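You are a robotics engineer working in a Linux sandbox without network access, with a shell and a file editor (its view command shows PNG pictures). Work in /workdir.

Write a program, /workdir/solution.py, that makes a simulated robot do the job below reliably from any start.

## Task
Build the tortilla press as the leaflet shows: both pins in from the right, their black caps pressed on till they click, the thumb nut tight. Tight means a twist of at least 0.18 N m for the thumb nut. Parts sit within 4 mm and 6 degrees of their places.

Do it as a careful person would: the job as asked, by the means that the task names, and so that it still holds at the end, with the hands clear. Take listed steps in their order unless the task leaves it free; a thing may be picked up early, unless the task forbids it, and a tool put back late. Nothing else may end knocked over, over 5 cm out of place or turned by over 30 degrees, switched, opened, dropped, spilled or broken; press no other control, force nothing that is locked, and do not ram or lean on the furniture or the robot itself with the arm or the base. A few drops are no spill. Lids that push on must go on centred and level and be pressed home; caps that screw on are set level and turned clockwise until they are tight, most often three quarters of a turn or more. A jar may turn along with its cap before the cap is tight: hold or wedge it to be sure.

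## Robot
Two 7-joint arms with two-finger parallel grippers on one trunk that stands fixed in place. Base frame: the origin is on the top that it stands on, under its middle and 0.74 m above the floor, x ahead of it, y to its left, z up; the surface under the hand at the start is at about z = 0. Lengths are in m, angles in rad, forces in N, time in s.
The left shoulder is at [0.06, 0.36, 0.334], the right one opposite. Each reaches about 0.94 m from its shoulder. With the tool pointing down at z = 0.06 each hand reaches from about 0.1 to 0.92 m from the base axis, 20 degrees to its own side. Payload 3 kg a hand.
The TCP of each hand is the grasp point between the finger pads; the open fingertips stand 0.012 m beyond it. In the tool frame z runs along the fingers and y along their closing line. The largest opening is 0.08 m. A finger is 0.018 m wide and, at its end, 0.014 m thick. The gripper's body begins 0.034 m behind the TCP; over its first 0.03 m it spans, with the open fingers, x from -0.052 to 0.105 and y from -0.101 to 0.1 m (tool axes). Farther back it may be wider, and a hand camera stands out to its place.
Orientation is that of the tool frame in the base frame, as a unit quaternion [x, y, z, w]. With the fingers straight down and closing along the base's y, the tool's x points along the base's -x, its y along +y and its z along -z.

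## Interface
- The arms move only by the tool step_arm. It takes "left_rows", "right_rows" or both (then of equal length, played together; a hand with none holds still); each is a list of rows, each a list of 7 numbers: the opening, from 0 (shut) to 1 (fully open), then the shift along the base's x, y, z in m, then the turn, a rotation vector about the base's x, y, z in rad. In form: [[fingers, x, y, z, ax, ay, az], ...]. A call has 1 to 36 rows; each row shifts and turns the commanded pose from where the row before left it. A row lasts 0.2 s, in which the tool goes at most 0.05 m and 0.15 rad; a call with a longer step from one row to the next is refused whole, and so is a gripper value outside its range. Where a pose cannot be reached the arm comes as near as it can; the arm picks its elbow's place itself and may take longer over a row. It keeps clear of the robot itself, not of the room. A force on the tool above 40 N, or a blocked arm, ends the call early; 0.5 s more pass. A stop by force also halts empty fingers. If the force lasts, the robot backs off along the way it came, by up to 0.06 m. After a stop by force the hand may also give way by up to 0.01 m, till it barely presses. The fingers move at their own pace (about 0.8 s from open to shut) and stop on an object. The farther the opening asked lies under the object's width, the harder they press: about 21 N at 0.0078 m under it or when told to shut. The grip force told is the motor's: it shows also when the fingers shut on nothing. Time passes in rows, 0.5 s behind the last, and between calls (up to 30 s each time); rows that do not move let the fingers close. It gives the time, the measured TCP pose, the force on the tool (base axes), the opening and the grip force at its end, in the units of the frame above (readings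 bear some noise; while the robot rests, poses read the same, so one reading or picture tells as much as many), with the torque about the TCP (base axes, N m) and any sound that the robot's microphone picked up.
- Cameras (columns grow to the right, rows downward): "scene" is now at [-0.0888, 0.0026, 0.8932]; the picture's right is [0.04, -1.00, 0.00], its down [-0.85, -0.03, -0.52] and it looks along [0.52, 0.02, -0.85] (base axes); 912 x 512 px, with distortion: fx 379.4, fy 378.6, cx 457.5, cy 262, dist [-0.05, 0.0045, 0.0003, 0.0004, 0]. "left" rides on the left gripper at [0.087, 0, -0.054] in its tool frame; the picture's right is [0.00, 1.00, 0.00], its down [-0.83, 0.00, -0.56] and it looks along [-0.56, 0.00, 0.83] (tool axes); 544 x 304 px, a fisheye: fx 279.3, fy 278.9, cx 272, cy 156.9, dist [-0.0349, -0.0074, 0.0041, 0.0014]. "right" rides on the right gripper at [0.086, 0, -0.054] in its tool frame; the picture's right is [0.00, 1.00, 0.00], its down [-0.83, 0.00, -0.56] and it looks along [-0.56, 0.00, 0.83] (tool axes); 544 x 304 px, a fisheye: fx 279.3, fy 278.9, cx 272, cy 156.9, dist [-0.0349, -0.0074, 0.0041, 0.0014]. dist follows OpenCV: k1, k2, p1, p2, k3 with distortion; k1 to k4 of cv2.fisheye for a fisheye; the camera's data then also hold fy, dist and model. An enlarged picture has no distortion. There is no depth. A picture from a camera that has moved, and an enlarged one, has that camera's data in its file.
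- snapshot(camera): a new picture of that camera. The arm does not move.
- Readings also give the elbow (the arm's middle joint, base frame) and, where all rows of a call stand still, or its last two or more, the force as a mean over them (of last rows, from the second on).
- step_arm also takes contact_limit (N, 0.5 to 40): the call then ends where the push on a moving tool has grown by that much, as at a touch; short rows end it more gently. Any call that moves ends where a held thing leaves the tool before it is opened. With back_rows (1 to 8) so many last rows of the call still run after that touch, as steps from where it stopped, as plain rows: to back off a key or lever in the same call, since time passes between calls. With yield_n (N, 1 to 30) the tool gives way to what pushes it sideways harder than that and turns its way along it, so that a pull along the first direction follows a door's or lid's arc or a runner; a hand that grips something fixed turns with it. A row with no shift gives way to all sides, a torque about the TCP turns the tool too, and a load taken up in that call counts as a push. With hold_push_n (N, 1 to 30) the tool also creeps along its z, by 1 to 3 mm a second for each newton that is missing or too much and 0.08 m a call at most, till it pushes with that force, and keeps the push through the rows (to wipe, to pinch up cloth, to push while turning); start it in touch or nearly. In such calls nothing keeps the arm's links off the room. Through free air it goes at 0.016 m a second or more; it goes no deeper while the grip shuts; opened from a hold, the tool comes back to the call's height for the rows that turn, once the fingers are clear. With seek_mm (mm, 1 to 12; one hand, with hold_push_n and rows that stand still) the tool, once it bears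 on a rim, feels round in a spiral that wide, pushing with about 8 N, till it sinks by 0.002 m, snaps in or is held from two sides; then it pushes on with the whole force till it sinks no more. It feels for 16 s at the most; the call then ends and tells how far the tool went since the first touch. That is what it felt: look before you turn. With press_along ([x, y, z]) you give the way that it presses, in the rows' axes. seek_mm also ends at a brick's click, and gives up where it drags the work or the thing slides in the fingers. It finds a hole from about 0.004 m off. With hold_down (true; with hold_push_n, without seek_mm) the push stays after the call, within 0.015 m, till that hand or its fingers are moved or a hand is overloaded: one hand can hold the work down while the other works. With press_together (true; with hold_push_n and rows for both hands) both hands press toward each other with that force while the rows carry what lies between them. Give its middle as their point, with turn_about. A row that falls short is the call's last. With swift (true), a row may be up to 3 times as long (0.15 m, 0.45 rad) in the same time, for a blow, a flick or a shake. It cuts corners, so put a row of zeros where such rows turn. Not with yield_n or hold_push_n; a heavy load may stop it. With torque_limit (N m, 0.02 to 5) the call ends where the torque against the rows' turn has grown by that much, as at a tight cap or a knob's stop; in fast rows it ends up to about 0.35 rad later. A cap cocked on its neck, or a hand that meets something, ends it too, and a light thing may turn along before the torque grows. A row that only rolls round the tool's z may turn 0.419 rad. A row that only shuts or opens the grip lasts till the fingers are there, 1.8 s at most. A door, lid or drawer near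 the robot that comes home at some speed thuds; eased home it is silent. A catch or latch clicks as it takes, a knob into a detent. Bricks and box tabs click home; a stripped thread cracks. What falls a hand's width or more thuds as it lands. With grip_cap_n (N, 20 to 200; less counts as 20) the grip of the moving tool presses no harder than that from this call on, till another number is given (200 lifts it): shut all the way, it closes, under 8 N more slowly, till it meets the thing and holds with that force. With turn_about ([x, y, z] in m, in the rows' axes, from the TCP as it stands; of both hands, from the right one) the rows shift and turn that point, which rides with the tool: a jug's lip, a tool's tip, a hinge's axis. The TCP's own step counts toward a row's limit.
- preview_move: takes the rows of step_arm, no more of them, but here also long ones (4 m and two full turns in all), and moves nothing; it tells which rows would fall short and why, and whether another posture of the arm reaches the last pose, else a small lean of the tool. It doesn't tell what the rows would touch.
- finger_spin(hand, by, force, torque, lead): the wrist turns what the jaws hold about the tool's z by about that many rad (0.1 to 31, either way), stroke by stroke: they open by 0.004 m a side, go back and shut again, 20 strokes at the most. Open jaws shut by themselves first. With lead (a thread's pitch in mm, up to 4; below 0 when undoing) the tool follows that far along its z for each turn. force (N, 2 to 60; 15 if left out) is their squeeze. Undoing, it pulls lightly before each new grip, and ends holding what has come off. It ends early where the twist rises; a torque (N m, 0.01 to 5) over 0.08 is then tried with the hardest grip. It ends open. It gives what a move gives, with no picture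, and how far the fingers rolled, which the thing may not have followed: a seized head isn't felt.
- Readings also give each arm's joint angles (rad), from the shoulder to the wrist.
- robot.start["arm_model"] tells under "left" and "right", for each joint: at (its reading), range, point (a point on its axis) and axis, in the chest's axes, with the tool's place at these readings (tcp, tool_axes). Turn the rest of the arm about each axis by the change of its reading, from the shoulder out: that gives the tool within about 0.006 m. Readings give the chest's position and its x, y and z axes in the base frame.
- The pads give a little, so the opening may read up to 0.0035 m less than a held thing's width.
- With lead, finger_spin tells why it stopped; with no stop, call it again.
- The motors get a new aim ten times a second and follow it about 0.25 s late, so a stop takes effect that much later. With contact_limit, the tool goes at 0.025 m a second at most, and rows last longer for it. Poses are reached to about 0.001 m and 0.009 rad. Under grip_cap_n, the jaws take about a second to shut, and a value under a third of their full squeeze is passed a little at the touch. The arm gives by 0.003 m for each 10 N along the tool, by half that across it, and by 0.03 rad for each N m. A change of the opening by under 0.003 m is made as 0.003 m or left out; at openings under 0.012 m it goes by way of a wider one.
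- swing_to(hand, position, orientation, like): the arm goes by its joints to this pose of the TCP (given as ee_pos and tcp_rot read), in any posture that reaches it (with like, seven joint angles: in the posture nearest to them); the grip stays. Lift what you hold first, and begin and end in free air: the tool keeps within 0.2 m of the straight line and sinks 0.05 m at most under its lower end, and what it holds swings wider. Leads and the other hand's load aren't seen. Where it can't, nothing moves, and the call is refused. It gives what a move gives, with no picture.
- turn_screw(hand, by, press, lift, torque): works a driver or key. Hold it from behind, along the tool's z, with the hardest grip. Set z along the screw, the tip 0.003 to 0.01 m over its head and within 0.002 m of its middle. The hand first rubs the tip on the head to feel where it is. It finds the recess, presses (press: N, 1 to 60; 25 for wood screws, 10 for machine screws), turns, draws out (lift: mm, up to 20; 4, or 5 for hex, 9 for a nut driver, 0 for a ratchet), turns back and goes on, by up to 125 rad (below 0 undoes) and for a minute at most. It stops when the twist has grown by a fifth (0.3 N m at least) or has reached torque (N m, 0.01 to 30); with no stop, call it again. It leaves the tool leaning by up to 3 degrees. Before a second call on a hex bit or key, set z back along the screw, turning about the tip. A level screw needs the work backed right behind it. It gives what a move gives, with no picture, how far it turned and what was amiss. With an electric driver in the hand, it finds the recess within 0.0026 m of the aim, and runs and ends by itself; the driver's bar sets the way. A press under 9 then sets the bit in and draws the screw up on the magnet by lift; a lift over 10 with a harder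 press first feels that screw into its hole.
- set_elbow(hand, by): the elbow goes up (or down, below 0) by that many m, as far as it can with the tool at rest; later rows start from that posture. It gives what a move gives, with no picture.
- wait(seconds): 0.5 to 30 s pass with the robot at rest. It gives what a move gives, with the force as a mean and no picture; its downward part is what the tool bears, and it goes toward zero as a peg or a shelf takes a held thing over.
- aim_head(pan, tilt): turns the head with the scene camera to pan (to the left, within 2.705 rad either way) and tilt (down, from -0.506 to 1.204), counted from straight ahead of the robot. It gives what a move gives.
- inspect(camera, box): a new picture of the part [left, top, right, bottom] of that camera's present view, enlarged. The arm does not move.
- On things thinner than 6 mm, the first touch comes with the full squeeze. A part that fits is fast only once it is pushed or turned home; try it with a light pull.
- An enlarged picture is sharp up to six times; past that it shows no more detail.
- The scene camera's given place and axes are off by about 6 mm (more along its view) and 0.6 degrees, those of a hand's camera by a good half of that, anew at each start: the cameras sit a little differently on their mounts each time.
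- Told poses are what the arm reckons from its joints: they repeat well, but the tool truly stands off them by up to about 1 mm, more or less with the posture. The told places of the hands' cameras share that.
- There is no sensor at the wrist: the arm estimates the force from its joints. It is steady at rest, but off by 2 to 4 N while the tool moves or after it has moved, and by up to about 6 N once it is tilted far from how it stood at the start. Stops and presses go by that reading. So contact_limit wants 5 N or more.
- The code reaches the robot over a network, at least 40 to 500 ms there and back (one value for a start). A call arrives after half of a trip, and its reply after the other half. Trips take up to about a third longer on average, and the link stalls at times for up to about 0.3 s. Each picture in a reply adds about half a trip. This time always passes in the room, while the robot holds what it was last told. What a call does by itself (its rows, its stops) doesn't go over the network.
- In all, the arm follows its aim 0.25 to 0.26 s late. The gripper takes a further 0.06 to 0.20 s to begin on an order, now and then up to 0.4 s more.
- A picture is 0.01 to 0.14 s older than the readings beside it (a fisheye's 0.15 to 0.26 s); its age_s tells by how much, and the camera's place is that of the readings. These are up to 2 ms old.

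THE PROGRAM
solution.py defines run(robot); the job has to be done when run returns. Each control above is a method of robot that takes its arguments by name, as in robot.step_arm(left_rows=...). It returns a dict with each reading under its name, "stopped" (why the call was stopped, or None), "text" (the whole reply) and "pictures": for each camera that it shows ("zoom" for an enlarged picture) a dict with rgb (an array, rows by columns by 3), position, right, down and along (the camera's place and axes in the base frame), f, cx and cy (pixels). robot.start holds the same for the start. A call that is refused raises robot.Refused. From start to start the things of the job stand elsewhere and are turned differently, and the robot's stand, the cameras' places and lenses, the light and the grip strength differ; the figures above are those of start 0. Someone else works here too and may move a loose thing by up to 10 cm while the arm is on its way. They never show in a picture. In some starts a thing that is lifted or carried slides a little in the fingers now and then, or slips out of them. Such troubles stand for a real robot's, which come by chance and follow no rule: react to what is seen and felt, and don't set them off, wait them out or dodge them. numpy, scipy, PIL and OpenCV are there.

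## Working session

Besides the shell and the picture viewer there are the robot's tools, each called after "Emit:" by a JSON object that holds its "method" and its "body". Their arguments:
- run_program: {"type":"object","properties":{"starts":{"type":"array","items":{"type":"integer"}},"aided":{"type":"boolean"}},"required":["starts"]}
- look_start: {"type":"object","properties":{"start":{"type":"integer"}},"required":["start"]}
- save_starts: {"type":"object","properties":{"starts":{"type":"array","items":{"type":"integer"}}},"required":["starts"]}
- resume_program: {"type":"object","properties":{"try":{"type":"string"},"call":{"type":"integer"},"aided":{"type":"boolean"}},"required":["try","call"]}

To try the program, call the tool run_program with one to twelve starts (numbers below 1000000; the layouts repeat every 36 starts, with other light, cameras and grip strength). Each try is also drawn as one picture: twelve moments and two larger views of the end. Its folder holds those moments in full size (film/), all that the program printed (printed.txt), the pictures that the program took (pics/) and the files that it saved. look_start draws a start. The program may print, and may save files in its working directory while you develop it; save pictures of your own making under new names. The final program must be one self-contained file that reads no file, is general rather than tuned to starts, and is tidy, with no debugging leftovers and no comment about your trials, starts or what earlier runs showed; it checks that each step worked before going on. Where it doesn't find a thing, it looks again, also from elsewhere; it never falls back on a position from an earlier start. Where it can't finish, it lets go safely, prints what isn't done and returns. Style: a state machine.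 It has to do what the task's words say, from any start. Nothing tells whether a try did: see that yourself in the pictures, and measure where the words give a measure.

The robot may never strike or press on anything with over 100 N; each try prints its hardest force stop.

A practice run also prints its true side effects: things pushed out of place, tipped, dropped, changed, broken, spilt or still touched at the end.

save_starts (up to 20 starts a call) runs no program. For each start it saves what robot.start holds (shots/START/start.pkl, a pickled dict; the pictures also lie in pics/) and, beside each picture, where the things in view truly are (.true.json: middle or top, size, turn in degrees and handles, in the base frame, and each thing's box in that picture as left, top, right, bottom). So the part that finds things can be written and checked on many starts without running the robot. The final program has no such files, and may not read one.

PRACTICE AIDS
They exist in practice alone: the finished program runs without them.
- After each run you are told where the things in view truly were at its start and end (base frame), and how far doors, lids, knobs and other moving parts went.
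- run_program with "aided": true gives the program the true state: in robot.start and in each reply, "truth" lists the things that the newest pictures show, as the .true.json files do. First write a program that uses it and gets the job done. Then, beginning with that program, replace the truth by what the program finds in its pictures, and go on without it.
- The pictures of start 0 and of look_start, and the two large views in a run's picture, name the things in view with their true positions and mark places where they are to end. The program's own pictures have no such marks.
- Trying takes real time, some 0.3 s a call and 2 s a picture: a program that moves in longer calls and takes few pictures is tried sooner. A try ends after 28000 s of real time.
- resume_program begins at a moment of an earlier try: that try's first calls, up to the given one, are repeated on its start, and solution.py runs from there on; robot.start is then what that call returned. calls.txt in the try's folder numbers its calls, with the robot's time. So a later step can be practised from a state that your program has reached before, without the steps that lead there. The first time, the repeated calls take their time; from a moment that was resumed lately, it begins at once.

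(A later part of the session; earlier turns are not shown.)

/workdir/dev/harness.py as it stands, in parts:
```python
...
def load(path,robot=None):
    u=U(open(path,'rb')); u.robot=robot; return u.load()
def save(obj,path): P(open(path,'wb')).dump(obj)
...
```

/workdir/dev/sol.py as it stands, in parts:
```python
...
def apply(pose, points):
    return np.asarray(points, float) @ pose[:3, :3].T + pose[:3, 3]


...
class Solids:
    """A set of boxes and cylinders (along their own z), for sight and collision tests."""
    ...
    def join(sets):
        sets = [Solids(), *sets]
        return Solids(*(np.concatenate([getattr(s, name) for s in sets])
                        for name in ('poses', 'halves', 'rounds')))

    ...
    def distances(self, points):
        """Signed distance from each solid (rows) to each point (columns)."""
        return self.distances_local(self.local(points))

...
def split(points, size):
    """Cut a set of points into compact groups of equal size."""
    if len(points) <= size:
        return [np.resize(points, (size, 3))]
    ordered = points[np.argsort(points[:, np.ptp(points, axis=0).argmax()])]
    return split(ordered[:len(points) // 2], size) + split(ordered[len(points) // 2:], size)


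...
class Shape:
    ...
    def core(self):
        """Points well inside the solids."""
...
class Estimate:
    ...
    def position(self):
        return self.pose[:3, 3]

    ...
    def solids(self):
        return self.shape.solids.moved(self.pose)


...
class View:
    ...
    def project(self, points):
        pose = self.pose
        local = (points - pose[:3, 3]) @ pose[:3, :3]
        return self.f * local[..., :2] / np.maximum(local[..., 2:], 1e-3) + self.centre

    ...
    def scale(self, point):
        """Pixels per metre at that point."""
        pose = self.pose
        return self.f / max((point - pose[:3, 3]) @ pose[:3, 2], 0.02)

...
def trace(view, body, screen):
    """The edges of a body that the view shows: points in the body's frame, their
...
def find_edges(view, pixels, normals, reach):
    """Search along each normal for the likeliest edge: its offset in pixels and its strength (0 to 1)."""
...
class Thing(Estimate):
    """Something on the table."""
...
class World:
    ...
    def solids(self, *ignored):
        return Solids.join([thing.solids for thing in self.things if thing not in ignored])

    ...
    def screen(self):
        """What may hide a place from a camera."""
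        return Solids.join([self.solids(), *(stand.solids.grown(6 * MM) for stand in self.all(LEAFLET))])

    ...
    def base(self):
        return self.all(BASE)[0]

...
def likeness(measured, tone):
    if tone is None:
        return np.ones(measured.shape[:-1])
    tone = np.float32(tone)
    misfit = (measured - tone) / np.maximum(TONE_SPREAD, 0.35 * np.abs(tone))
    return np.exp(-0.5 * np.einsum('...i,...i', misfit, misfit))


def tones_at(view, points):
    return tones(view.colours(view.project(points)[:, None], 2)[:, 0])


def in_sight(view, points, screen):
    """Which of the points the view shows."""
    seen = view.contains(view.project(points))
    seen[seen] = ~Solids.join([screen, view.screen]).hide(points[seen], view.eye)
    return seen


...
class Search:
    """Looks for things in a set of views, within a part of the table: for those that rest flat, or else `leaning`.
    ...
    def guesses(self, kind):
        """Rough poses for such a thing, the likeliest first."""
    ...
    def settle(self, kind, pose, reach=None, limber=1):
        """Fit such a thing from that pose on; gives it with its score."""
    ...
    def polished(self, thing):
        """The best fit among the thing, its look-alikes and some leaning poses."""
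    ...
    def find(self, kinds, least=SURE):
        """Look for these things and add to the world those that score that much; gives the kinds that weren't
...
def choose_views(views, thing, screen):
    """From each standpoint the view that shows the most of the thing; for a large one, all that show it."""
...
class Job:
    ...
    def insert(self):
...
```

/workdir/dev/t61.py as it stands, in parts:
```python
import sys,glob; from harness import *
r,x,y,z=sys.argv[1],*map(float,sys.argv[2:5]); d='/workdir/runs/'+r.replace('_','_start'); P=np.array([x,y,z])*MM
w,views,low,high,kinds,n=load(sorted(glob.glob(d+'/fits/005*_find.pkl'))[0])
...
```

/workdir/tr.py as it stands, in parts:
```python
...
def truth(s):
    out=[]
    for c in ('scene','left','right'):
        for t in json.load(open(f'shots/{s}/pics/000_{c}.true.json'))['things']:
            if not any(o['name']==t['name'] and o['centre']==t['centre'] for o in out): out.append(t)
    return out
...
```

```bash
cd /workdir && cat src/30_fit.py; cat tr.py; ls runs | tail -22
```

```text
# ---------------------------------------------------------------- fitting models to pictures

class Estimate:
    """A pose that a fit may adjust, with what was believed about it beforehand."""

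    def __init__(self, pose=None, shape=None, shift=1.0, rotation=1.0):
        self.pose = np.eye(4) if pose is None else pose
        self.shape, self.riders = shape, []
        self.believe(shift, rotation)

    def believe(self, shift, rotation, axes=np.eye(3)):
        """Take the present pose as known within these spreads along and about the axes."""
        scaled = np.kron(np.eye(2), axes) / np.r_[np.broadcast_to(shift, 3), np.broadcast_to(rotation, 3)]
        self.prior, self.info = self.pose, scaled @ scaled.T
        return self

    def move_to(self, pose):
        """Give it a new pose, and take along what rides on it."""
        for rider in self.riders:
            rider.pose = pose @ inverse(self.pose) @ rider.pose
        self.pose = pose

    @property
    def position(self):
        return self.pose[:3, 3]

    @property
    def solids(self):
        return self.shape.solids.moved(self.pose)


def told_pose(picture):
    axes = np.array([picture['right'], picture['down'], picture['along']]).T
    return frame(picture['position'], Rotation.from_matrix(axes).as_matrix())


class View:
    """An enlarged picture. `mount` corrects the camera's seat, `stance` the arm's reckoning;
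    `white` is the camera's tone of the press base, `screen` the solids of the robot that may hide things."""

    def __init__(self, picture, camera, carrier, stance):
        self.rgb = picture['rgb']
        self.told = frame((carrier @ camera.seat)[:3, 3], told_pose(picture)[:3, :3])
        self.f, self.centre = picture['f'], np.array([picture['cx'], picture['cy']]) - 0.5
        self.size = np.array(self.rgb.shape[1::-1])
        self.mount, self.white, self.stance, self.screen = camera.mount, camera.white, stance, Solids()

    @property
    def pose(self):
        seated = self.told @ self.mount.pose
        return frame(seated[:3, 3] + self.stance.position, self.stance.pose[:3, :3] @ seated[:3, :3])

    @property
    def eye(self):
        return self.pose[:3, 3]

    def project(self, points):
        pose = self.pose
        local = (points - pose[:3, 3]) @ pose[:3, :3]
        return self.f * local[..., :2] / np.maximum(local[..., 2:], 1e-3) + self.centre

    def contains(self, pixels, margin=2):
        return ((pixels > margin) & (pixels < self.size - 1 - margin)).all(-1)

    def rays(self, pixels):
        local = np.c_[(pixels - self.centre) / self.f, np.ones(len(pixels))]
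        return unit(local @ self.pose[:3, :3].T)

    def on_level(self, pixels, height):
        rays = self.rays(pixels)
        return self.eye + rays * ((height - self.eye[2]) / np.minimum(rays[:, 2:], -1e-3))

    def scale(self, point):
        """Pixels per metre at that point."""
        pose = self.pose
        return self.f / max((point - pose[:3, 3]) @ pose[:3, 2], 0.02)

    def colours(self, pixels, blur):
        """The picture at these pixels (a 2-D array of them), smoothed and lifted off black."""
        low = np.clip(pixels.min((0, 1)) - 3 * blur, 0, self.size - 2).astype(int)
        high = np.clip(pixels.max((0, 1)) + 3 * blur + 2, low + 2, self.size).astype(int)
        patch = self.rgb[low[1]:high[1], low[0]:high[0]].astype(np.float32)
        patch = cv2.GaussianBlur(patch, (4 * blur + 1,) * 2, blur)
        return cv2.remap(patch, (pixels - low).astype(np.float32), None, cv2.INTER_LINEAR,
                         borderMode=cv2.BORDER_REPLICATE) + BLACK_LEVEL


NEAREST = 30 * MM
Trace = namedtuple('Trace', 'points normals outer')


def trace(view, body, screen):
    """The edges of a body that the view shows: points in the body's frame, their
    normals in the picture, and which of them lie on the silhouette."""
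    eye = view.eye
    local, tangents, outward = body.shape.outline(apply(inverse(body.pose), eye))
    points = apply(body.pose, local)
    pixels = view.project(points)
    keep = np.flatnonzero(view.contains(pixels, 3) & (np.linalg.norm(points - eye, axis=1) > NEAREST))
    hiding = Solids.join([body.solids.grown(-0.15 * MM), screen])
    keep = keep[~hiding.hide(points[keep] + 0.4 * MM * unit(eye - points[keep]), eye)]
    points, pixels, axes = points[keep], pixels[keep], body.pose[:3, :3].T
    along = unit(view.project(points + 0.1 * MM * tangents[keep] @ axes) - pixels)
    normals = along[:, ::-1] * (1, -1)
    side = ((view.project(points + 0.1 * MM * outward[keep] @ axes) - pixels) * normals).sum(1)
    normals[side < 0] *= -1
    return Trace(local[keep], normals, outward[keep].any(1))


def find_edges(view, pixels, normals, reach):
    """Search along each normal for the likeliest edge: its offset in pixels and its strength (0 to 1)."""
    pitch = 1 if reach <= 14 else 2
    n = int(np.ceil(reach / pitch)) + 2
    offsets = np.arange(-n, n + 1) * pitch
    line = pixels[:, None] + offsets[None, :, None] * normals[:, None]
    aside = 2 * pitch * normals[:, None, ::-1] * (1, -1)
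    profile = view.colours(np.concatenate([line - aside, line, line + aside]), pitch)
    profile = profile.reshape(3, len(pixels), -1, 3).sum(0) / 3
    change = (profile[:, 2:] - profile[:, :-2]) / profile.mean(1)[:, None] @ TONES
    slope = np.sqrt(np.einsum('ijk,ijk->ij', change, change))
    before, here, after = slope[:, :-2], slope[:, 1:-1], slope[:, 2:]
    strength = here ** 2 / (here ** 2 + EDGE_CONTRAST ** 2) * ((here >= before) & (here > after))
    merit = strength * here ** 0.25 * np.exp(-0.5 * (offsets[2:-2] / (0.6 * reach)) ** 2)
    best = np.arange(len(pixels)), merit.argmax(1)
    bend = np.minimum(before[best] - 2 * here[best] + after[best], -1e-9)
    fraction = np.clip(0.5 * (before[best] - after[best]) / bend, -0.5, 0.5)
    return offsets[2:-2][best[1]] + pitch * fraction, strength[best]


TONES = np.array([[0.3, 0.5, 0.2], [1.5, -1.5, 0], [0, 1.5, -1.5]], np.float32).T
BLACK_LEVEL = 12
EDGE_CONTRAST = 0.06
EDGE_SPREAD = 0.5
EDGE_COUNT = 20
MODEL_SPREAD = 0.15 * MM
BEVEL = 0.2 * MM
PLAY = 0.5 * MM
Match = namedtuple('Match', 'view body')


def fit(matches, free, screen, reaches, steps=2):
    """Adjust the `free` estimates until the bodies' edges lie on those in the views.

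    `reaches` are the shrinking search distances in metres. Some errors are shared by all edges of
    a body: its outline may be a little larger or smaller, and a rider has some play."""
    slots = {id(e): slice(6 * i, 6 * i + 6) for i, e in enumerate(free)}
    bodies = list({id(m.body): m.body for m in matches}.values())
    for stage, reach in enumerate(reaches):
        if stage % 2 == 0:
            traces = [trace(view, body, Solids.join([screen, view.screen] + [b.solids for b in bodies if b is not body]))
                      for view, body in matches]
        for _ in range(steps):
            hessian, gradient = np.zeros((6 * len(free),) * 2), np.zeros(6 * len(free))
            for estimate in free:
                slot = slots[id(estimate)]
                hessian[slot, slot] += estimate.info
                gradient[slot] += estimate.info @ step_between(estimate.pose, estimate.prior)
            for (view, body), edges in zip(matches, traces):
                if len(edges.points) < 4:
                    continue
                camera = view.pose
                axes, eye = camera[:3, :3], camera[:3, 3]
                points = apply(body.pose, edges.points)
                local = (points - eye) @ axes
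                flat = local[:, :2] / local[:, 2:]
                scale = view.f / np.median(local[:, 2])
                span = np.clip(reach * scale, 2.0, 60.0)
                offset, strength = find_edges(view, view.f * flat + view.centre, edges.normals, span)
                weight = strength / (1 + (offset / max(0.3 * span, 0.8)) ** 2) ** 2
                weight *= min(1, EDGE_COUNT / max(weight.sum(), 1)) / max(EDGE_SPREAD, 0.08 * span, MODEL_SPREAD * scale) ** 2
                pull = view.f / local[:, 2:] * np.c_[edges.normals, -(edges.normals * flat).sum(1)]
                world = pull @ axes.T
                rows = np.zeros((len(points), len(gradient)))
                for mover in free:
                    if body is mover or body in mover.riders:
                        rows[:, slots[id(mover)]] = np.c_[world, cross(points - mover.position, world)]
                if id(view.stance) in slots:
                    rows[:, slots[id(view.stance)]] = -np.c_[world, cross(points - eye, world)]
                if id(view.mount) in slots:
                    rows[:, slots[id(view.mount)]] = -np.c_[pull, cross(local, pull)]
                play = PLAY * any(body in mover.riders for mover in free)
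                shared = scale * np.c_[play * edges.normals, BEVEL * edges.outer]
                weighted = rows.T * weight
                weighted -= weighted @ shared @ np.linalg.solve(np.eye(3) + shared.T * weight @ shared, shared.T * weight)
                hessian += weighted @ rows
                gradient += weighted @ offset
            change = np.linalg.solve(hessian, gradient)
            for estimate in free:
                estimate.move_to(nudged(estimate.pose, change[slots[id(estimate)]]))
import json,glob,collections
def truth(s):
    out=[]
    for c in ('scene','left','right'):
        for t in json.load(open(f'shots/{s}/pics/000_{c}.true.json'))['things']:
            if not any(o['name']==t['name'] and o['centre']==t['centre'] for o in out): out.append(t)
    return out
if __name__=='__main__':
    D=collections.defaultdict(list)
    for s in range(36):
        for t in truth(s): D[t['name']].append((s,t))
    for n,l in D.items():
        print(n,len(l),set(tuple(t['size']) for s,t in l), set(k for s,t in l for k in t))
    for n in ('press base','press plate','press lever','long pin','short pin'):
        print(n)
        print('; '.join(f"{s}:{t['centre']} {t['yaw']:.0f} {t['tilt']}" for s,t in D[n]))
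032_start14
032_start27
032_start4
032_start8
033_start1
033_start14
033_start27
033_start30
033_start6
033_start8
034_start1
034_start14
034_start27
034_start30
034_start6
034_start8
035_start1
035_start14
035_start22
035_start30
035_start6
035_start8
```

```bash
cd /workdir/dev && cat > t62.py <<'E'
import sys,glob,os; from harness import *
os.chdir('/workdir'); sys.path.insert(0,'/workdir'); from tr import truth
part=int(sys.argv[1]); out=[]
runs=sorted(d for d in glob.glob('runs/03[245]_start*') if glob.glob(d+'/fits/005*_find.pkl'))
jobs=[]
for d in runs:
    fs=sorted(glob.glob(d+'/fits/*_find.pkl')); first=sorted(glob.glob(d+'/fits/005*_find.pkl'))[0]
    jobs+=[(d,f) for f in fs if f>=first]
for d,f in jobs[part::2]:
    s0=int(d.split('start')[1]); T=[np.array(t['centre']) for t in truth(s0) if t['name']=='dowel']
    if s0==8: T.append(np.array([.398,.269,.024]))
    try: w,views,low,high,kinds,n=load(f)
    except Exception as e: print(f,e); continue
    if DOWEL not in kinds: continue
    w.__dict__.setdefault('misses',[])
    w.things=[t for t in w.things if t.kind is not DOWEL or t in w.base.riders]
    s=Search(w,views,low,high); s.wanted=[DOWEL]*2; sc=w.screen()
    for i,p in enumerate(s.guesses(DOWEL)):
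        t=s.settle(DOWEL,p)
        if t.score<0.25: continue
        if t.score>0.42: t=s.polished(t)
        dist=min([np.linalg.norm(t.position-q) for q in T]+[1])
        out.append((f,i,t.pose,t.score,dist))
    print(f,len(out),flush=True)
pickle.dump(out,open(f'/workdir/dev/cand{part}.pkl','wb'))
E
(OMP_NUM_THREADS=1 python3 t62.py 0 >/tmp/o0 2>&1 & OMP_NUM_THREADS=1 python3 t62.py 1 > /tmp/o1 2>&1; wait); tail -2 /tmp/o0 /tmp/o1; python3 - <<'E'
import pickle,numpy as np
C=pickle.load(open('/workdir/dev/cand0.pkl','rb'))+pickle.load(open('/workdir/dev/cand1.pkl','rb'))
print(len(C))
print('true',[(f[5:8]+'_'+f.split('start')[1].replace('/fits','')[:-9],i,round(float(s),2),round(p[2,2],1)) for f,i,p,s,d in C if d<0.004])
print('false',sorted([(round(float(s),2),f[5:8]+'_'+f.split('start')[1].replace('/fits','')[:-9],round(abs(p[2,2]),1),round(d*1000)) for f,i,p,s,d in C if d>0.02 and s>0.52])[::-1][:40])
E
```

```text
1118
true [('032_27/0059', 0, 0.75, np.float64(1.0)), ('034_27/0053', 0, 0.87, np.float64(1.0)), ('034_27/0053', 1, 0.67, np.float64(1.0)), ('034_30/0053', 0, 0.89, np.float64(1.0)), ('034_30/0053', 1, 0.66, np.float64(1.0)), ('034_6/0053', 0, 0.87, np.float64(1.0)), ('034_6/0053', 1, 0.61, np.float64(1.0)), ('034_6/0116', 0, 0.87, np.float64(1.0)), ('034_6/0116', 1, 0.61, np.float64(1.0)), ('034_6/0179', 0, 0.87, np.float64(1.0)), ('034_6/0179', 1, 0.63, np.float64(1.0)), ('034_6/0260', 0, 0.87, np.float64(1.0)), ('034_6/0260', 1, 0.63, np.float64(1.0)), ('035_22/0059', 0, 0.69, np.float64(1.0)), ('035_22/0910', 0, 0.7, np.float64(1.0)), ('035_30/0059', 0, 0.77, np.float64(1.0)), ('034_27/0059', 0, 0.72, np.float64(1.0)), ('034_30/0059', 0, 0.75, np.float64(1.0)), ('035_22/0053', 0, 0.63, np.float64(1.0)), ('035_22/0053', 8, 0.52, np.float64(1.0)),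 ('035_30/0053', 0, 0.89, np.float64(1.0)), ('035_30/0053', 1, 0.66, np.float64(1.0)), ('035_6/0053', 0, 0.88, np.float64(1.0)), ('035_6/0053', 1, 0.61, np.float64(1.0))]
false [(0.62, '035_22/0775', np.float64(0.3), 315), (0.62, '035_22/0716', np.float64(0.0), 397), (0.62, '034_6/0266', np.float64(0.1), 25), (0.61, '035_6/0059', np.float64(0.1), 25), (0.61, '035_22/0602', np.float64(0.3), 313), (0.61, '034_6/0185', np.float64(0.1), 25), (0.6, '035_22/0753', np.float64(0.0), 420), (0.6, '035_22/0457', np.float64(0.3), 315), (0.6, '034_6/0122', np.float64(0.1), 25), (0.6, '034_6/0059', np.float64(0.1), 27), (0.59, '035_22/0681', np.float64(1.0), 468), (0.58, '035_22/0775', np.float64(0.9), 259), (0.58, '035_22/0716', np.float64(0.0), 410), (0.58, '035_22/0710', np.float64(0.0), 398), (0.58, '035_22/0457', np.float64(0.3), 303), (0.57, '035_22/0741', np.float64(0.0), 414), (0.57, '035_22/0716', np.float64(0.0), 406), (0.57, '034_27/0053', np.float64(0.0), 557), (0.56, '035_22/0775', np.float64(0.3), 252), (0.56, '035_22/0741', np.float64(0.0), 409), (0.56, '035_22/0626', np.float64(0.1), 227), (0.56, '034_30/0053', np.float64(0.0), 120), (0.55, '035_30/0053', np.float64(0.0), 116), (0.55, '035_22/0876', np.float64(0.0), 515), (0.55, '035_22/0775', np.float64(0.9), 243), (0.55, '035_22/0602', np.float64(0.9), 239), (0.55, '035_22/0602', np.float64(0.9), 239), (0.55, '035_22/0457', np.float64(0.2), 230), (0.54, '035_22/0775', np.float64(1.0), 313), (0.54, '035_22/0775', np.float64(0.1), 230), (0.54, '035_22/0469', np.float64(0.0), 317), (0.53, '035_22/0789', np.float64(0.0), 317), (0.53, '035_22/0602', np.float64(1.0), 424), (0.53, '035_22/0602', np.float64(0.2), 229), (0.53, '035_22/0555', np.float64(0.0), 507), (0.53, '035_22/0457', np.float64(1.0), 312), (0.53, '035_22/0457',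 np.float64(0.9), 226), (0.53, '034_30/0053', np.float64(0.0), 151), (0.53, '034_27/0053', np.float64(0.0), 59), (0.52, '035_22/0817', np.float64(0.0), 229)]tail: option used in invalid context -- 2
```

```bash
cd /workdir/dev && cat > t62.py <<'E'
import sys,glob,os; from harness import *
os.chdir('/workdir'); sys.path.insert(0,'/workdir'); from tr import truth
part=int(sys.argv[1]); out=[]
runs=sorted(d for d in glob.glob('runs/03[245]_start*') if glob.glob(d+'/fits/005*_find.pkl'))
jobs=[sorted(glob.glob(d+'/fits/005*_find.pkl'))[0] for d in runs]
for f in jobs[part::2]:
    w,views,low,high,kinds,n=load(f)
    if DOWEL in kinds: continue
    s0=int(f.split('start')[1].split('/')[0]); T=[np.array(t['centre']) for t in truth(s0) if t['name']=='dowel']
    w.__dict__.setdefault('misses',[])
    w.things=[t for t in w.things if not t.kind.holds]
    s=Search(w,views); s.find([p for p in PARTS if p is not DOWEL]); s.wanted=[DOWEL]*2
    f=f.replace('_find','_dow'); save((w,views,low,high,[DOWEL],n),f)
    for i,p in enumerate(s.guesses(DOWEL)):
        t=s.settle(DOWEL,p)
        if t.score<0.25: continue
        if t.score>0.42: t=s.polished(t)
        dist=min([np.linalg.norm(t.position-q) for q in T]+[1])
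        out.append((f,i,t.pose,t.score,dist))
    print(f,len(out),flush=True)
pickle.dump(out,open(f'/workdir/dev/cand{part+2}.pkl','wb'))
E
(OMP_NUM_THREADS=1 python3 t62.py 0 >/tmp/o0 2>&1 & OMP_NUM_THREADS=1 python3 t62.py 1 > /tmp/o1 2>&1; wait); cat /tmp/o0 /tmp/o1
cat > t63.py <<'E'
import sys,glob,os; from harness import *
os.chdir('/workdir')
C=sum((pickle.load(open(f'dev/cand{i}.pkl','rb')) for i in range(4)),[]); out=[]; last=None
for f,i,pose,score,dist in C:
    if score<0.33 and dist>0.004: continue
    if f!=last:
        w,views,*_=load(f); last=f; w.things=[t for t in w.things if t.kind is not DOWEL or t in w.base.riders]; cache={}
    t=Thing(DOWEL,pose); sc=w.screen(); core=apply(pose,t.shape.core); per=[]
    for v in choose_views(views,t,sc):
        seen=in_sight(v,core,sc); tr=trace(v,t,Solids.join([sc,v.screen]))
        if len(tr.points)<8 or not seen.any(): continue
        P=apply(pose,tr.points); span=max(MM*v.scale(P.mean(0)),1.2); px=v.project(P)
        off,st=find_edges(v,px,tr.normals,2*span)
        # known edges
        KP=[];KN=[]
        for o in w.things:
            if o.solids.distances(t.position[None]).min()<0.08:
                if (id(v),id(o)) not in cache:
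                    k=trace(v,o,w.solids(o)); cache[id(v),id(o)]=(v.project(apply(o.pose,k.points)),k.normals,o.shape.spacing)
                a,b,c=cache[id(v),id(o)]; KP.append(a); KN.append(b)
        KP=np.concatenate(KP+[np.zeros((0,2))]); KN=np.concatenate(KN+[np.zeros((0,2))]); sc_=v.scale(P.mean(0))*MM
        d=(px+off[:,None]*tr.normals)[:,None]-KP[None]
        across=np.abs((d*KN[None]).sum(2))/sc_; near=np.linalg.norm(d,axis=2)/sc_; par=np.abs(tr.normals@KN.T)
        expl=np.where((near<6)&(par>0.9),across,9).min(1,initial=9)
        col=likeness(tones_at(v,core[seen])-v.white,DOWEL.tone).mean()
        per.append(dict(seen=seen.mean(),val=st*np.exp(-.5*(off/span)**2),w=np.where(tr.outer,1,.5),n=tr.normals,expl=expl,col=col,st=id(v.stance),outer=tr.outer))
    out.append(dict(f=f,i=i,pose=pose,score=score,dist=dist,per=per))
pickle.dump(out,open('dev/feat.pkl','wb')); print(len(out))
E
python3 t63.py
```

```text
runs/032_start0/fits/0053_dow.pkl 19
runs/032_start14/fits/0053_dow.pkl 35
runs/032_start4/fits/0053_dow.pkl 51
runs/034_start1/fits/0053_dow.pkl 69
runs/035_start1/fits/0053_dow.pkl 87
runs/032_start13/fits/0053_dow.pkl 19
runs/032_start27/fits/0053_dow.pkl 35
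runs/032_start8/fits/0053_dow.pkl 51
runs/034_start14/fits/0053_dow.pkl 62
runs/034_start8/fits/0053_dow.pkl 78
runs/035_start14/fits/0053_dow.pkl 94
runs/035_start8/fits/0053_dow.pkl 111
792
```

```bash
cd /workdir/dev && cat > t64.py <<'E'
import pickle,numpy as np
F=pickle.load(open('feat.pkl','rb'))
from collections import Counter
def total(c,fn):
    e=[];col=[];sh=Counter()
    for p in c['per']: e.append(p['seen']*fn(p)); col.append(p['seen']*p['col']); sh[p['st']]+=p['seen']
    T=max(sh.total(),1e-6); worth=sum(min(s,1) for s in sh.values())
    return sum(e)/T*min(1,.5+sum(col)/T)*min(1,.6+.25*worth)
plain=lambda p:p['val']@p['w']/p['w'].sum()
def expl(tol,v):
    return lambda p:np.where(p['expl']<tol,np.minimum(p['val'],v),p['val'])@p['w']/p['w'].sum()
def sectors(p,val,k):
    a=np.arctan2(p['n'][:,1],p['n'][:,0]); o=p['outer']
    main=0.5*np.angle((np.exp(2j*a)*o).sum()); s=np.round((a-main)/(2*np.pi/k))%k
    return [(val[m]@p['w'][m]/p['w'][m].sum(),p['w'][m].sum()) for j in range(k) for m in [(s==j)] if m.sum()>2]
def geo(k,pw,eq,tol=0,v=0):
    def f(p):
        S=np.array(sectors(p,np.where(p['expl']<tol,np.minimum(p['val'],v),p['val']),k)); w=S[:,1]**eq
        return ((S[:,0]**pw)@w/w.sum())**(1/pw)
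    return f
T=[c for c in F if c['dist']<0.004 and not any(np.linalg.norm(c['pose'][:3,3]-o['pose'][:3,3])<.004 and o['f']==c['f'] and o['score']>c['score'] for o in F)]
N=[c for c in F if c['dist']>0.03]
# drop truths that tr misses
print(len(T),len(N))
for name,fn in dict(plain=plain,ex=expl(1.2,.3),ex0=expl(1.2,0.15),ex2=expl(2,.3),geo=geo(4,.3,1),geoeq=geo(4,1,0),geo2=geo(4,.3,0),both=geo(4,1,0,1.2,.3),both2=geo(4,.3,0.5,1.2,.3)).items():
    t=np.sort([total(c,fn) for c in T]); n=np.sort([total(c,fn) for c in N])[::-1]
    print(f'{name:6}',t[:9].round(2),'med',np.median(t).round(2),'|',n[[0,1,2,3,5,10,20,50,100]].round(2))
for c in sorted(N,key=lambda c:-total(c,geo(4,1,0,1.2,.3)))[:8]: print(c['f'],c['i'],(c['pose'][:3,3]*1000).round(),round(c['pose'][2,2],1),round(c['score'],2),round(c['dist']*1000))
E
python3 t64.py
```

```text
45 661
plain  [0.52 0.61 0.61 0.61 0.63 0.63 0.63 0.65 0.66] med 0.81 | [0.83 0.82 0.82 0.62 0.61 0.58 0.55 0.51 0.47]
ex     [0.52 0.61 0.61 0.61 0.63 0.63 0.63 0.65 0.65] med 0.79 | [0.83 0.82 0.82 0.55 0.51 0.48 0.44 0.41 0.38]
ex0    [0.52 0.61 0.61 0.61 0.63 0.63 0.63 0.65 0.65] med 0.79 | [0.83 0.82 0.82 0.55 0.51 0.47 0.44 0.41 0.38]
ex2    [0.52 0.61 0.61 0.61 0.63 0.63 0.63 0.65 0.65] med 0.79 | [0.83 0.82 0.82 0.55 0.51 0.47 0.44 0.41 0.38]
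geo    [0.5  0.6  0.6  0.6  0.61 0.62 0.62 0.63 0.65] med 0.81 | [0.82 0.82 0.81 0.59 0.58 0.53 0.51 0.48 0.43]
geoeq  [0.55 0.58 0.58 0.6  0.6  0.62 0.62 0.63 0.64] med 0.79 | [0.74 0.74 0.73 0.54 0.54 0.52 0.49 0.46 0.43]
geo2   [0.54 0.57 0.57 0.59 0.59 0.6  0.61 0.62 0.62] med 0.79 | [0.73 0.73 0.73 0.53 0.52 0.48 0.46 0.43 0.39]
both   [0.55 0.58 0.58 0.6  0.6  0.62 0.62 0.63 0.64] med 0.76 | [0.74 0.74 0.73 0.47 0.46 0.44 0.42 0.38 0.35]
both2  [0.52 0.59 0.59 0.59 0.61 0.61 0.62 0.62 0.64] med 0.77 | [0.78 0.78 0.77 0.45 0.43 0.41 0.39 0.35 0.32]
runs/032_start8/fits/0053_dow.pkl 1 [264. 271.  19.] 1.0 0.82 134
runs/034_start8/fits/0053_dow.pkl 1 [264. 271.  18.] 1.0 0.83 134
runs/035_start8/fits/0053_dow.pkl 1 [264. 271.  18.] 1.0 0.82 134
runs/035_start22/fits/0569_find.pkl 8 [435. -79.   3.] -0.0 0.41 394
runs/035_start22/fits/0569_find.pkl 11 [485. -81.   6.] -0.1 0.43 417
runs/035_start22/fits/0741_find.pkl 16 [348. -39.   7.] 0.0 0.47 332
runs/032_start0/fits/0053_dow.pkl 19 [621. -79.   3.] -0.0 0.52 424
runs/035_start22/fits/0681_find.pkl 10 [741. -67.   8.] -0.0 0.49 571
```

```bash
cd /workdir && cat src/85_sight.py; grep -n "edges_found\|support(" src/*.py
```

```text
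# ---------------------------------------------------------------- close looks

def around(points, margin):
    return np.concatenate([points + margin * side * axis for side in (-1, 1) for axis in (X, Y, Z)])


def promise(thing, views, screen):
    """A quick and rough rating of a thing's pose."""
    found, expected = np.sum([edges_found(thing, view, screen, 2 * MM) for view in views], 0)
    return found / (expected + 5)


def confirm(thing, views, screen, reaches):
    """Fit a thing within what is believed of it; gives how well the views then bear it out."""
    fit([Match(view, thing) for view in views], [thing], screen, np.array(reaches) * MM)
    edges, colour, _ = support(thing, views, screen)
    thing.score = edges * min(1, 0.5 + colour)
    return thing.score


def right_way_round(cap, view):
    """How plainly the view shows a cap's mouth and groove where its pose has them; below 0 if at the other end."""
    eye = unit(apply(inverse(cap.pose), view.eye))

    def brightness(radii, angles, heights):
        points = np.stack(np.broadcast_arrays(radii * np.cos(angles), radii * np.sin(angles), heights), -1)
        return np.log(view.colours(view.project(apply(cap.pose, points * MM)), 1).mean(-1))

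    side = brightness(9, np.arctan2(eye[1], eye[0]) + np.linspace(-1, 1, 15)[:, None], np.linspace(-6, 6, 121))
    dips = np.median(np.minimum(side[:, :-16], side[:, 16:]) - side[:, 8:-8], 0)
    middle, rim = np.median(brightness(np.array([[2], [6]]), np.arange(0, 6, 0.25), 9 * np.sign(eye[2])), 1)
    return np.tanh(5 * (dips[-40:].max() - dips[:40].max() + (0.2 - rim + middle) * eye[2]))


def resight(world, thing, views):
    """Bring a loose thing's pose up to date from close views; tells whether it's still about there."""
    kind, screen = thing.kind, world.solids(thing)
    guesses = [thing.pose] + [thing.pose @ alike for alike in kind.lookalikes if kind.radius < 0.04 or kind is LEVER]
    level = [world.at_rest(Thing(kind, guess), 12 * MM, thing) for guess in guesses]
    guesses += [pose for pose, guess in zip(level, guesses) if kind.misfit(pose, guess)[1] > 3 * DEG]
    fits = []
    for guess, reaches in [(thing.pose, [1.5, 1, 0.7])] + [(guess, [5, 4, 3, 2, 1.5, 1]) for guess in guesses]:
        free = Thing(kind, guess).believe(0.6 * reaches[0] * MM, min(15 * DEG, 1.2 * reaches[0] * MM / kind.radius))
        confirm(free, views, screen, reaches)
        rest = Thing(kind, world.at_rest(free, 3 * MM, thing))
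        if rest.pose is not free.pose:
            rest.believe((3 * MM, 3 * MM, 0.2 * MM), (0.05 * DEG, 0.05 * DEG, 5 * DEG))
            rest.score = confirm(rest, views, screen, reaches[-4:]) + 0.05
        fits += [free, rest]

    def merit(fitted):
        if kind is CAP:
            return fitted.score + 0.2 * right_way_round(fitted, views[-1])
        return fitted.score - 0.2 * (kind is LEVER and kind.misfit(fitted.pose, thing.pose)[1] > 45 * DEG)

    best = max(fits, key=merit)
    if best.score > PLAIN:
        thing.pose, thing.score = kind.matched(best.pose, thing.pose), best.score
    return best.score > PLAIN


def contact(arm):
    """The points of a pad, in the tool's frame, that bear on the load."""
    pad = apply(arm.pose, PAD + Y * (arm.width / 2 - 1.5 * MM))
    return PAD[arm.load.thing.solids.distances(pad).min(0) < 0.5 * MM]


def girth(thing, view):
    """The length of a thing's outline in the view."""
    return cv2.arcLength(cv2.convexHull(np.clip(view.project(thing.corners), 0, view.size).astype(np.float32)), True)


def sight_load(arm, view):
    """Bring up to date how the load sits in the fingers; tells whether the view shows it there.
    It is taken to have stayed put, or else to have pitched and slid down, and only then to have slid otherwise."""
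    (thing, grasp, down), tool = arm.load, arm.pose
    screen, pivot = arm.cell.world.solids(thing), np.r_[contact(arm), [PAD_MIDDLE * Z]].mean(0)
    pitch = max(4 * MM / thing.kind.radius, 2.5 * DEG)
    pitches = np.arange(-int(35 * DEG / pitch), 35 * DEG / pitch) * pitch

    def fitted(guess, way, along, across):
        axes = tool[:3, :3] @ turn_onto(Z, way)
        guess.believe(np.array([across, 0.3, along]) * MM, np.array([0.4, 1.5 * along, 0.6]) * DEG, axes)
        confirm(guess, [view], screen, [3, 2, 1.5, 1, 0.7, 0.5][2 * (along < 1):])
        shrinkage = min(girth(guess, view) / girth(thing, view), 1) ** 0.5
        slid, turned = np.linalg.norm(step_between(guess.pose, thing.pose).reshape(2, 3), axis=1)
        return guess.score * shrinkage - min(15 * slid, 0.06) - 0.17 * turned - 0.02 * (along + across), guess

    def likeliest(shifts):
        slips = [Thing(thing.kind, tool @ frame(pivot, turn(Y * pitch)) @ frame(shift * MM - pivot) @ grasp)
                 for shift in shifts for pitch in pitches]
        slips.sort(key=lambda slip: promise(slip, [view], screen) * girth(slip, view) ** 0.5)
        return [Thing(thing.kind, thing.pose), *slips[-4:]]

    fits = [fitted(Thing(thing.kind, thing.pose), Z, 0.25, 0.25)]
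    if fits[0][1].score < 0.85:
        for way in np.unique(unit(np.array([down, -tool[2, :3]]) * (1, 0, 1)).round(1), axis=0):
            fits += [fitted(guess, unit(way), 2, 0.2) for guess in likeliest(np.arange(-6, 31, 3)[:, None] * way)]
    if max(guess.score for _, guess in fits) < LIKELY:
        fits += [fitted(guess, Z, 2, 2) for guess in likeliest(np.mgrid[-9:10:3, 0:1, -6:10:3].reshape(3, -1).T)]
    best = max(fits, key=lambda pair: pair[0])[1]
    if best.score > FAINT:
        thing.pose, thing.score = best.pose, best.score
        arm.hold(thing)
    return best.score > FAINT


def witness(cell):
    """A picture of the whole press by the scene camera."""
    corners = apply(cell.world.base.pose, patch((0, 0), (0.15, 0.13), (0, 0.14)))
    return cell.look(cell.head, np.eye(4), corners, Estimate(shift=0.6 * MM, rotation=LOCKED))


def register(world, views, head, arm=None):
    """Set the press, with all that is built into it, where a hand's views and the scene camera's show it;
    gives how well they do. The load of the arm, if one is given, is fitted along with it."""
    base = world.base
    base.move_to(BASE.resting(Z, base.position * (1, 1, 0), np.arctan2(*base.pose[1::-1, 0])))
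    base.believe(np.array([2, 2, 0.5]) * MM, np.array([0.05, 0.05, 0.6]) * DEG)
    matches = [Match(view, thing) for thing in world.press for view in (*views, head)]
    loads = [arm.load.thing] if arm else []
    for load in loads:
        load.believe(np.array([0.7, 0.2, 0.3]) * MM, np.array([0.2, 0.3, 0.3]) * DEG, arm.pose[:3, :3])
    fit(matches + [Match(view, load) for load in loads for view in (views[-1], head)], [base, head.stance, *loads],
        world.solids(*world.press, *loads), np.array([4, 3, 2, 1.5, 1, 0.7]) * MM)
    for load in loads:
        arm.hold(load)
    shares = np.array([edges_found(thing, view, world.solids(thing), 0.8 * MM) for view, thing in matches])
    return (shares[:, 0].sum() + 6) / (shares[:, 1].sum() + 10)
src/40_find.py:37:def edges_found(thing, view, screen, tolerance=0.6 * MM):
src/40_find.py:49:def support(thing, views, screen, tolerance=0.6 * MM):
src/40_find.py:56:        found, expected = edges_found(thing, view, screen, tolerance)
src/40_find.py:271:        edges, colour, worth = support(thing, choose_views(self.views, thing, screen), screen,
src/85_sight.py:11:    found, expected = np.sum([edges_found(thing, view, screen, 2 * MM) for view in views], 0)
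src/85_sight.py:18:    edges, colour, _ = support(thing, views, screen)
src/85_sight.py:130:    shares = np.array([edges_found(thing, view, world.solids(thing), 0.8 * MM) for view, thing in matches])
```

```bash
cd /workdir && cp -r src src_035 && cat > dev/reg2.py <<'E'
"""per-kind scores of accepted things and best left-over leads on stored survey views"""
import sys,glob; from harness import *
from collections import defaultdict
RUNS='032_0 032_4 032_13 032_14 034_1 034_6 034_8 034_27 035_30 035_22'.split()[int(sys.argv[1])::2]
for r in RUNS:
    d='/workdir/runs/'+r.replace('_','_start')
    w,views,low,high,kinds,n=load(sorted(glob.glob(d+'/fits/005*_find.pkl'))[0]); w.things=[t for t in w.things if not t.kind.holds]; w.__dict__.setdefault('misses',[])
    s=Search(w,views); t=time.process_time(); m=s.find(PARTS); m=m and s.find(m)
    print(r,round(time.process_time()-t),'s',' '.join(f'{"".join(x[:2] for x in t.kind.name.split())}{t.score*100:.0f}' for t in sorted(w.things,key=lambda t:t.kind.name) if t.kind.holds),'| MISS',[k.name for k in m],[(l.kind.name,round(float(l.score),2),*mm(l.position).round().astype(int).tolist()) for l in s.leads[-3:]],flush=True)
E
cd dev && cat > both.sh <<'E'
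(OMP_NUM_THREADS=1 python3 $1 0 "${@:2}" >/tmp/o0 2>&1 & OMP_NUM_THREADS=1 python3 $1 1 "${@:2}" > /tmp/o1 2>&1; wait); cat /tmp/o0 /tmp/o1
E
bash both.sh reg2.py | tee /tmp/reg_old.txt
```

```text
032_0 43 s bl92 ca89 ca75 do81 do78 le84 lopi79 pl84 regr87 shpi77 shpo83 shpo82 tapo117 tapo115 thnu93 | MISS [] []
032_13 48 s bl92 ca84 ca80 do87 do86 le86 lopi73 pl87 regr88 shpi74 shpo87 shpo89 tapo113 tapo111 thnu92 | MISS [] []
034_1 51 s bl89 ca87 ca85 do87 do81 le87 lopi73 pl84 regr82 shpi76 shpo87 shpo85 tapo114 tapo114 thnu91 | MISS [] []
034_8 60 s bl94 ca87 ca88 do89 do83 le88 lopi73 pl80 regr87 shpi78 shpo86 tapo115 tapo113 thnu93 | MISS ['short post'] [('short post', 0.45, 710, -357, 32), ('short post', 0.51, 727, -364, 14), ('short post', 0.6, 731, -366, 11)]
035_30 51 s bl86 ca89 ca89 do89 le84 lopi73 pl86 regr86 shpi83 shpo89 shpo84 tapo114 tapo115 thnu92 | MISS ['dowel'] [('dowel', 0.45, 648, -193, 3), ('dowel', 0.45, 369, 239, 22), ('dowel', 0.66, 316, 190, 18)]
032_4 44 s bl89 ca86 ca88 do89 do77 le88 lopi71 pl79 regr89 shpi75 shpo84 shpo82 tapo113 tapo112 thnu93 | MISS [] []
032_14 46 s bl94 ca83 ca89 do87 do81 le87 lopi74 pl86 regr83 shpi77 shpo84 shpo83 tapo113 tapo113 thnu92 | MISS [] []
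034_6 57 s bl82 ca89 ca86 do87 le87 lopi72 pl85 regr81 shpi77 shpo81 shpo80 tapo114 tapo114 thnu93 | MISS ['dowel'] [('dowel', 0.43, 370, 189, 22), ('dowel', 0.44, 370, 239, 22), ('dowel', 0.61, 209, 264, 19)]
034_27 57 s ca88 ca69 do87 le87 lopi78 pl86 regr89 shpi83 shpo84 shpo79 tapo115 tapo114 thnu93 | MISS ['block', 'dowel'] [('block', 0.5, 231, 332, 7), ('block', 0.63, 236, 320, 13), ('dowel', 0.67, 299, 282, 18)]
035_22 55 s bl94 ca93 ca92 le88 lopi73 pl90 regr89 shpi77 shpo89 tapo116 tapo113 thnu93 | MISS ['short post', 'dowel', 'dowel'] [('dowel', 0.41, 370, 189, 25), ('dowel', 0.45, 369, 239, 22), ('dowel', 0.63, 294, 290, 18)]
```

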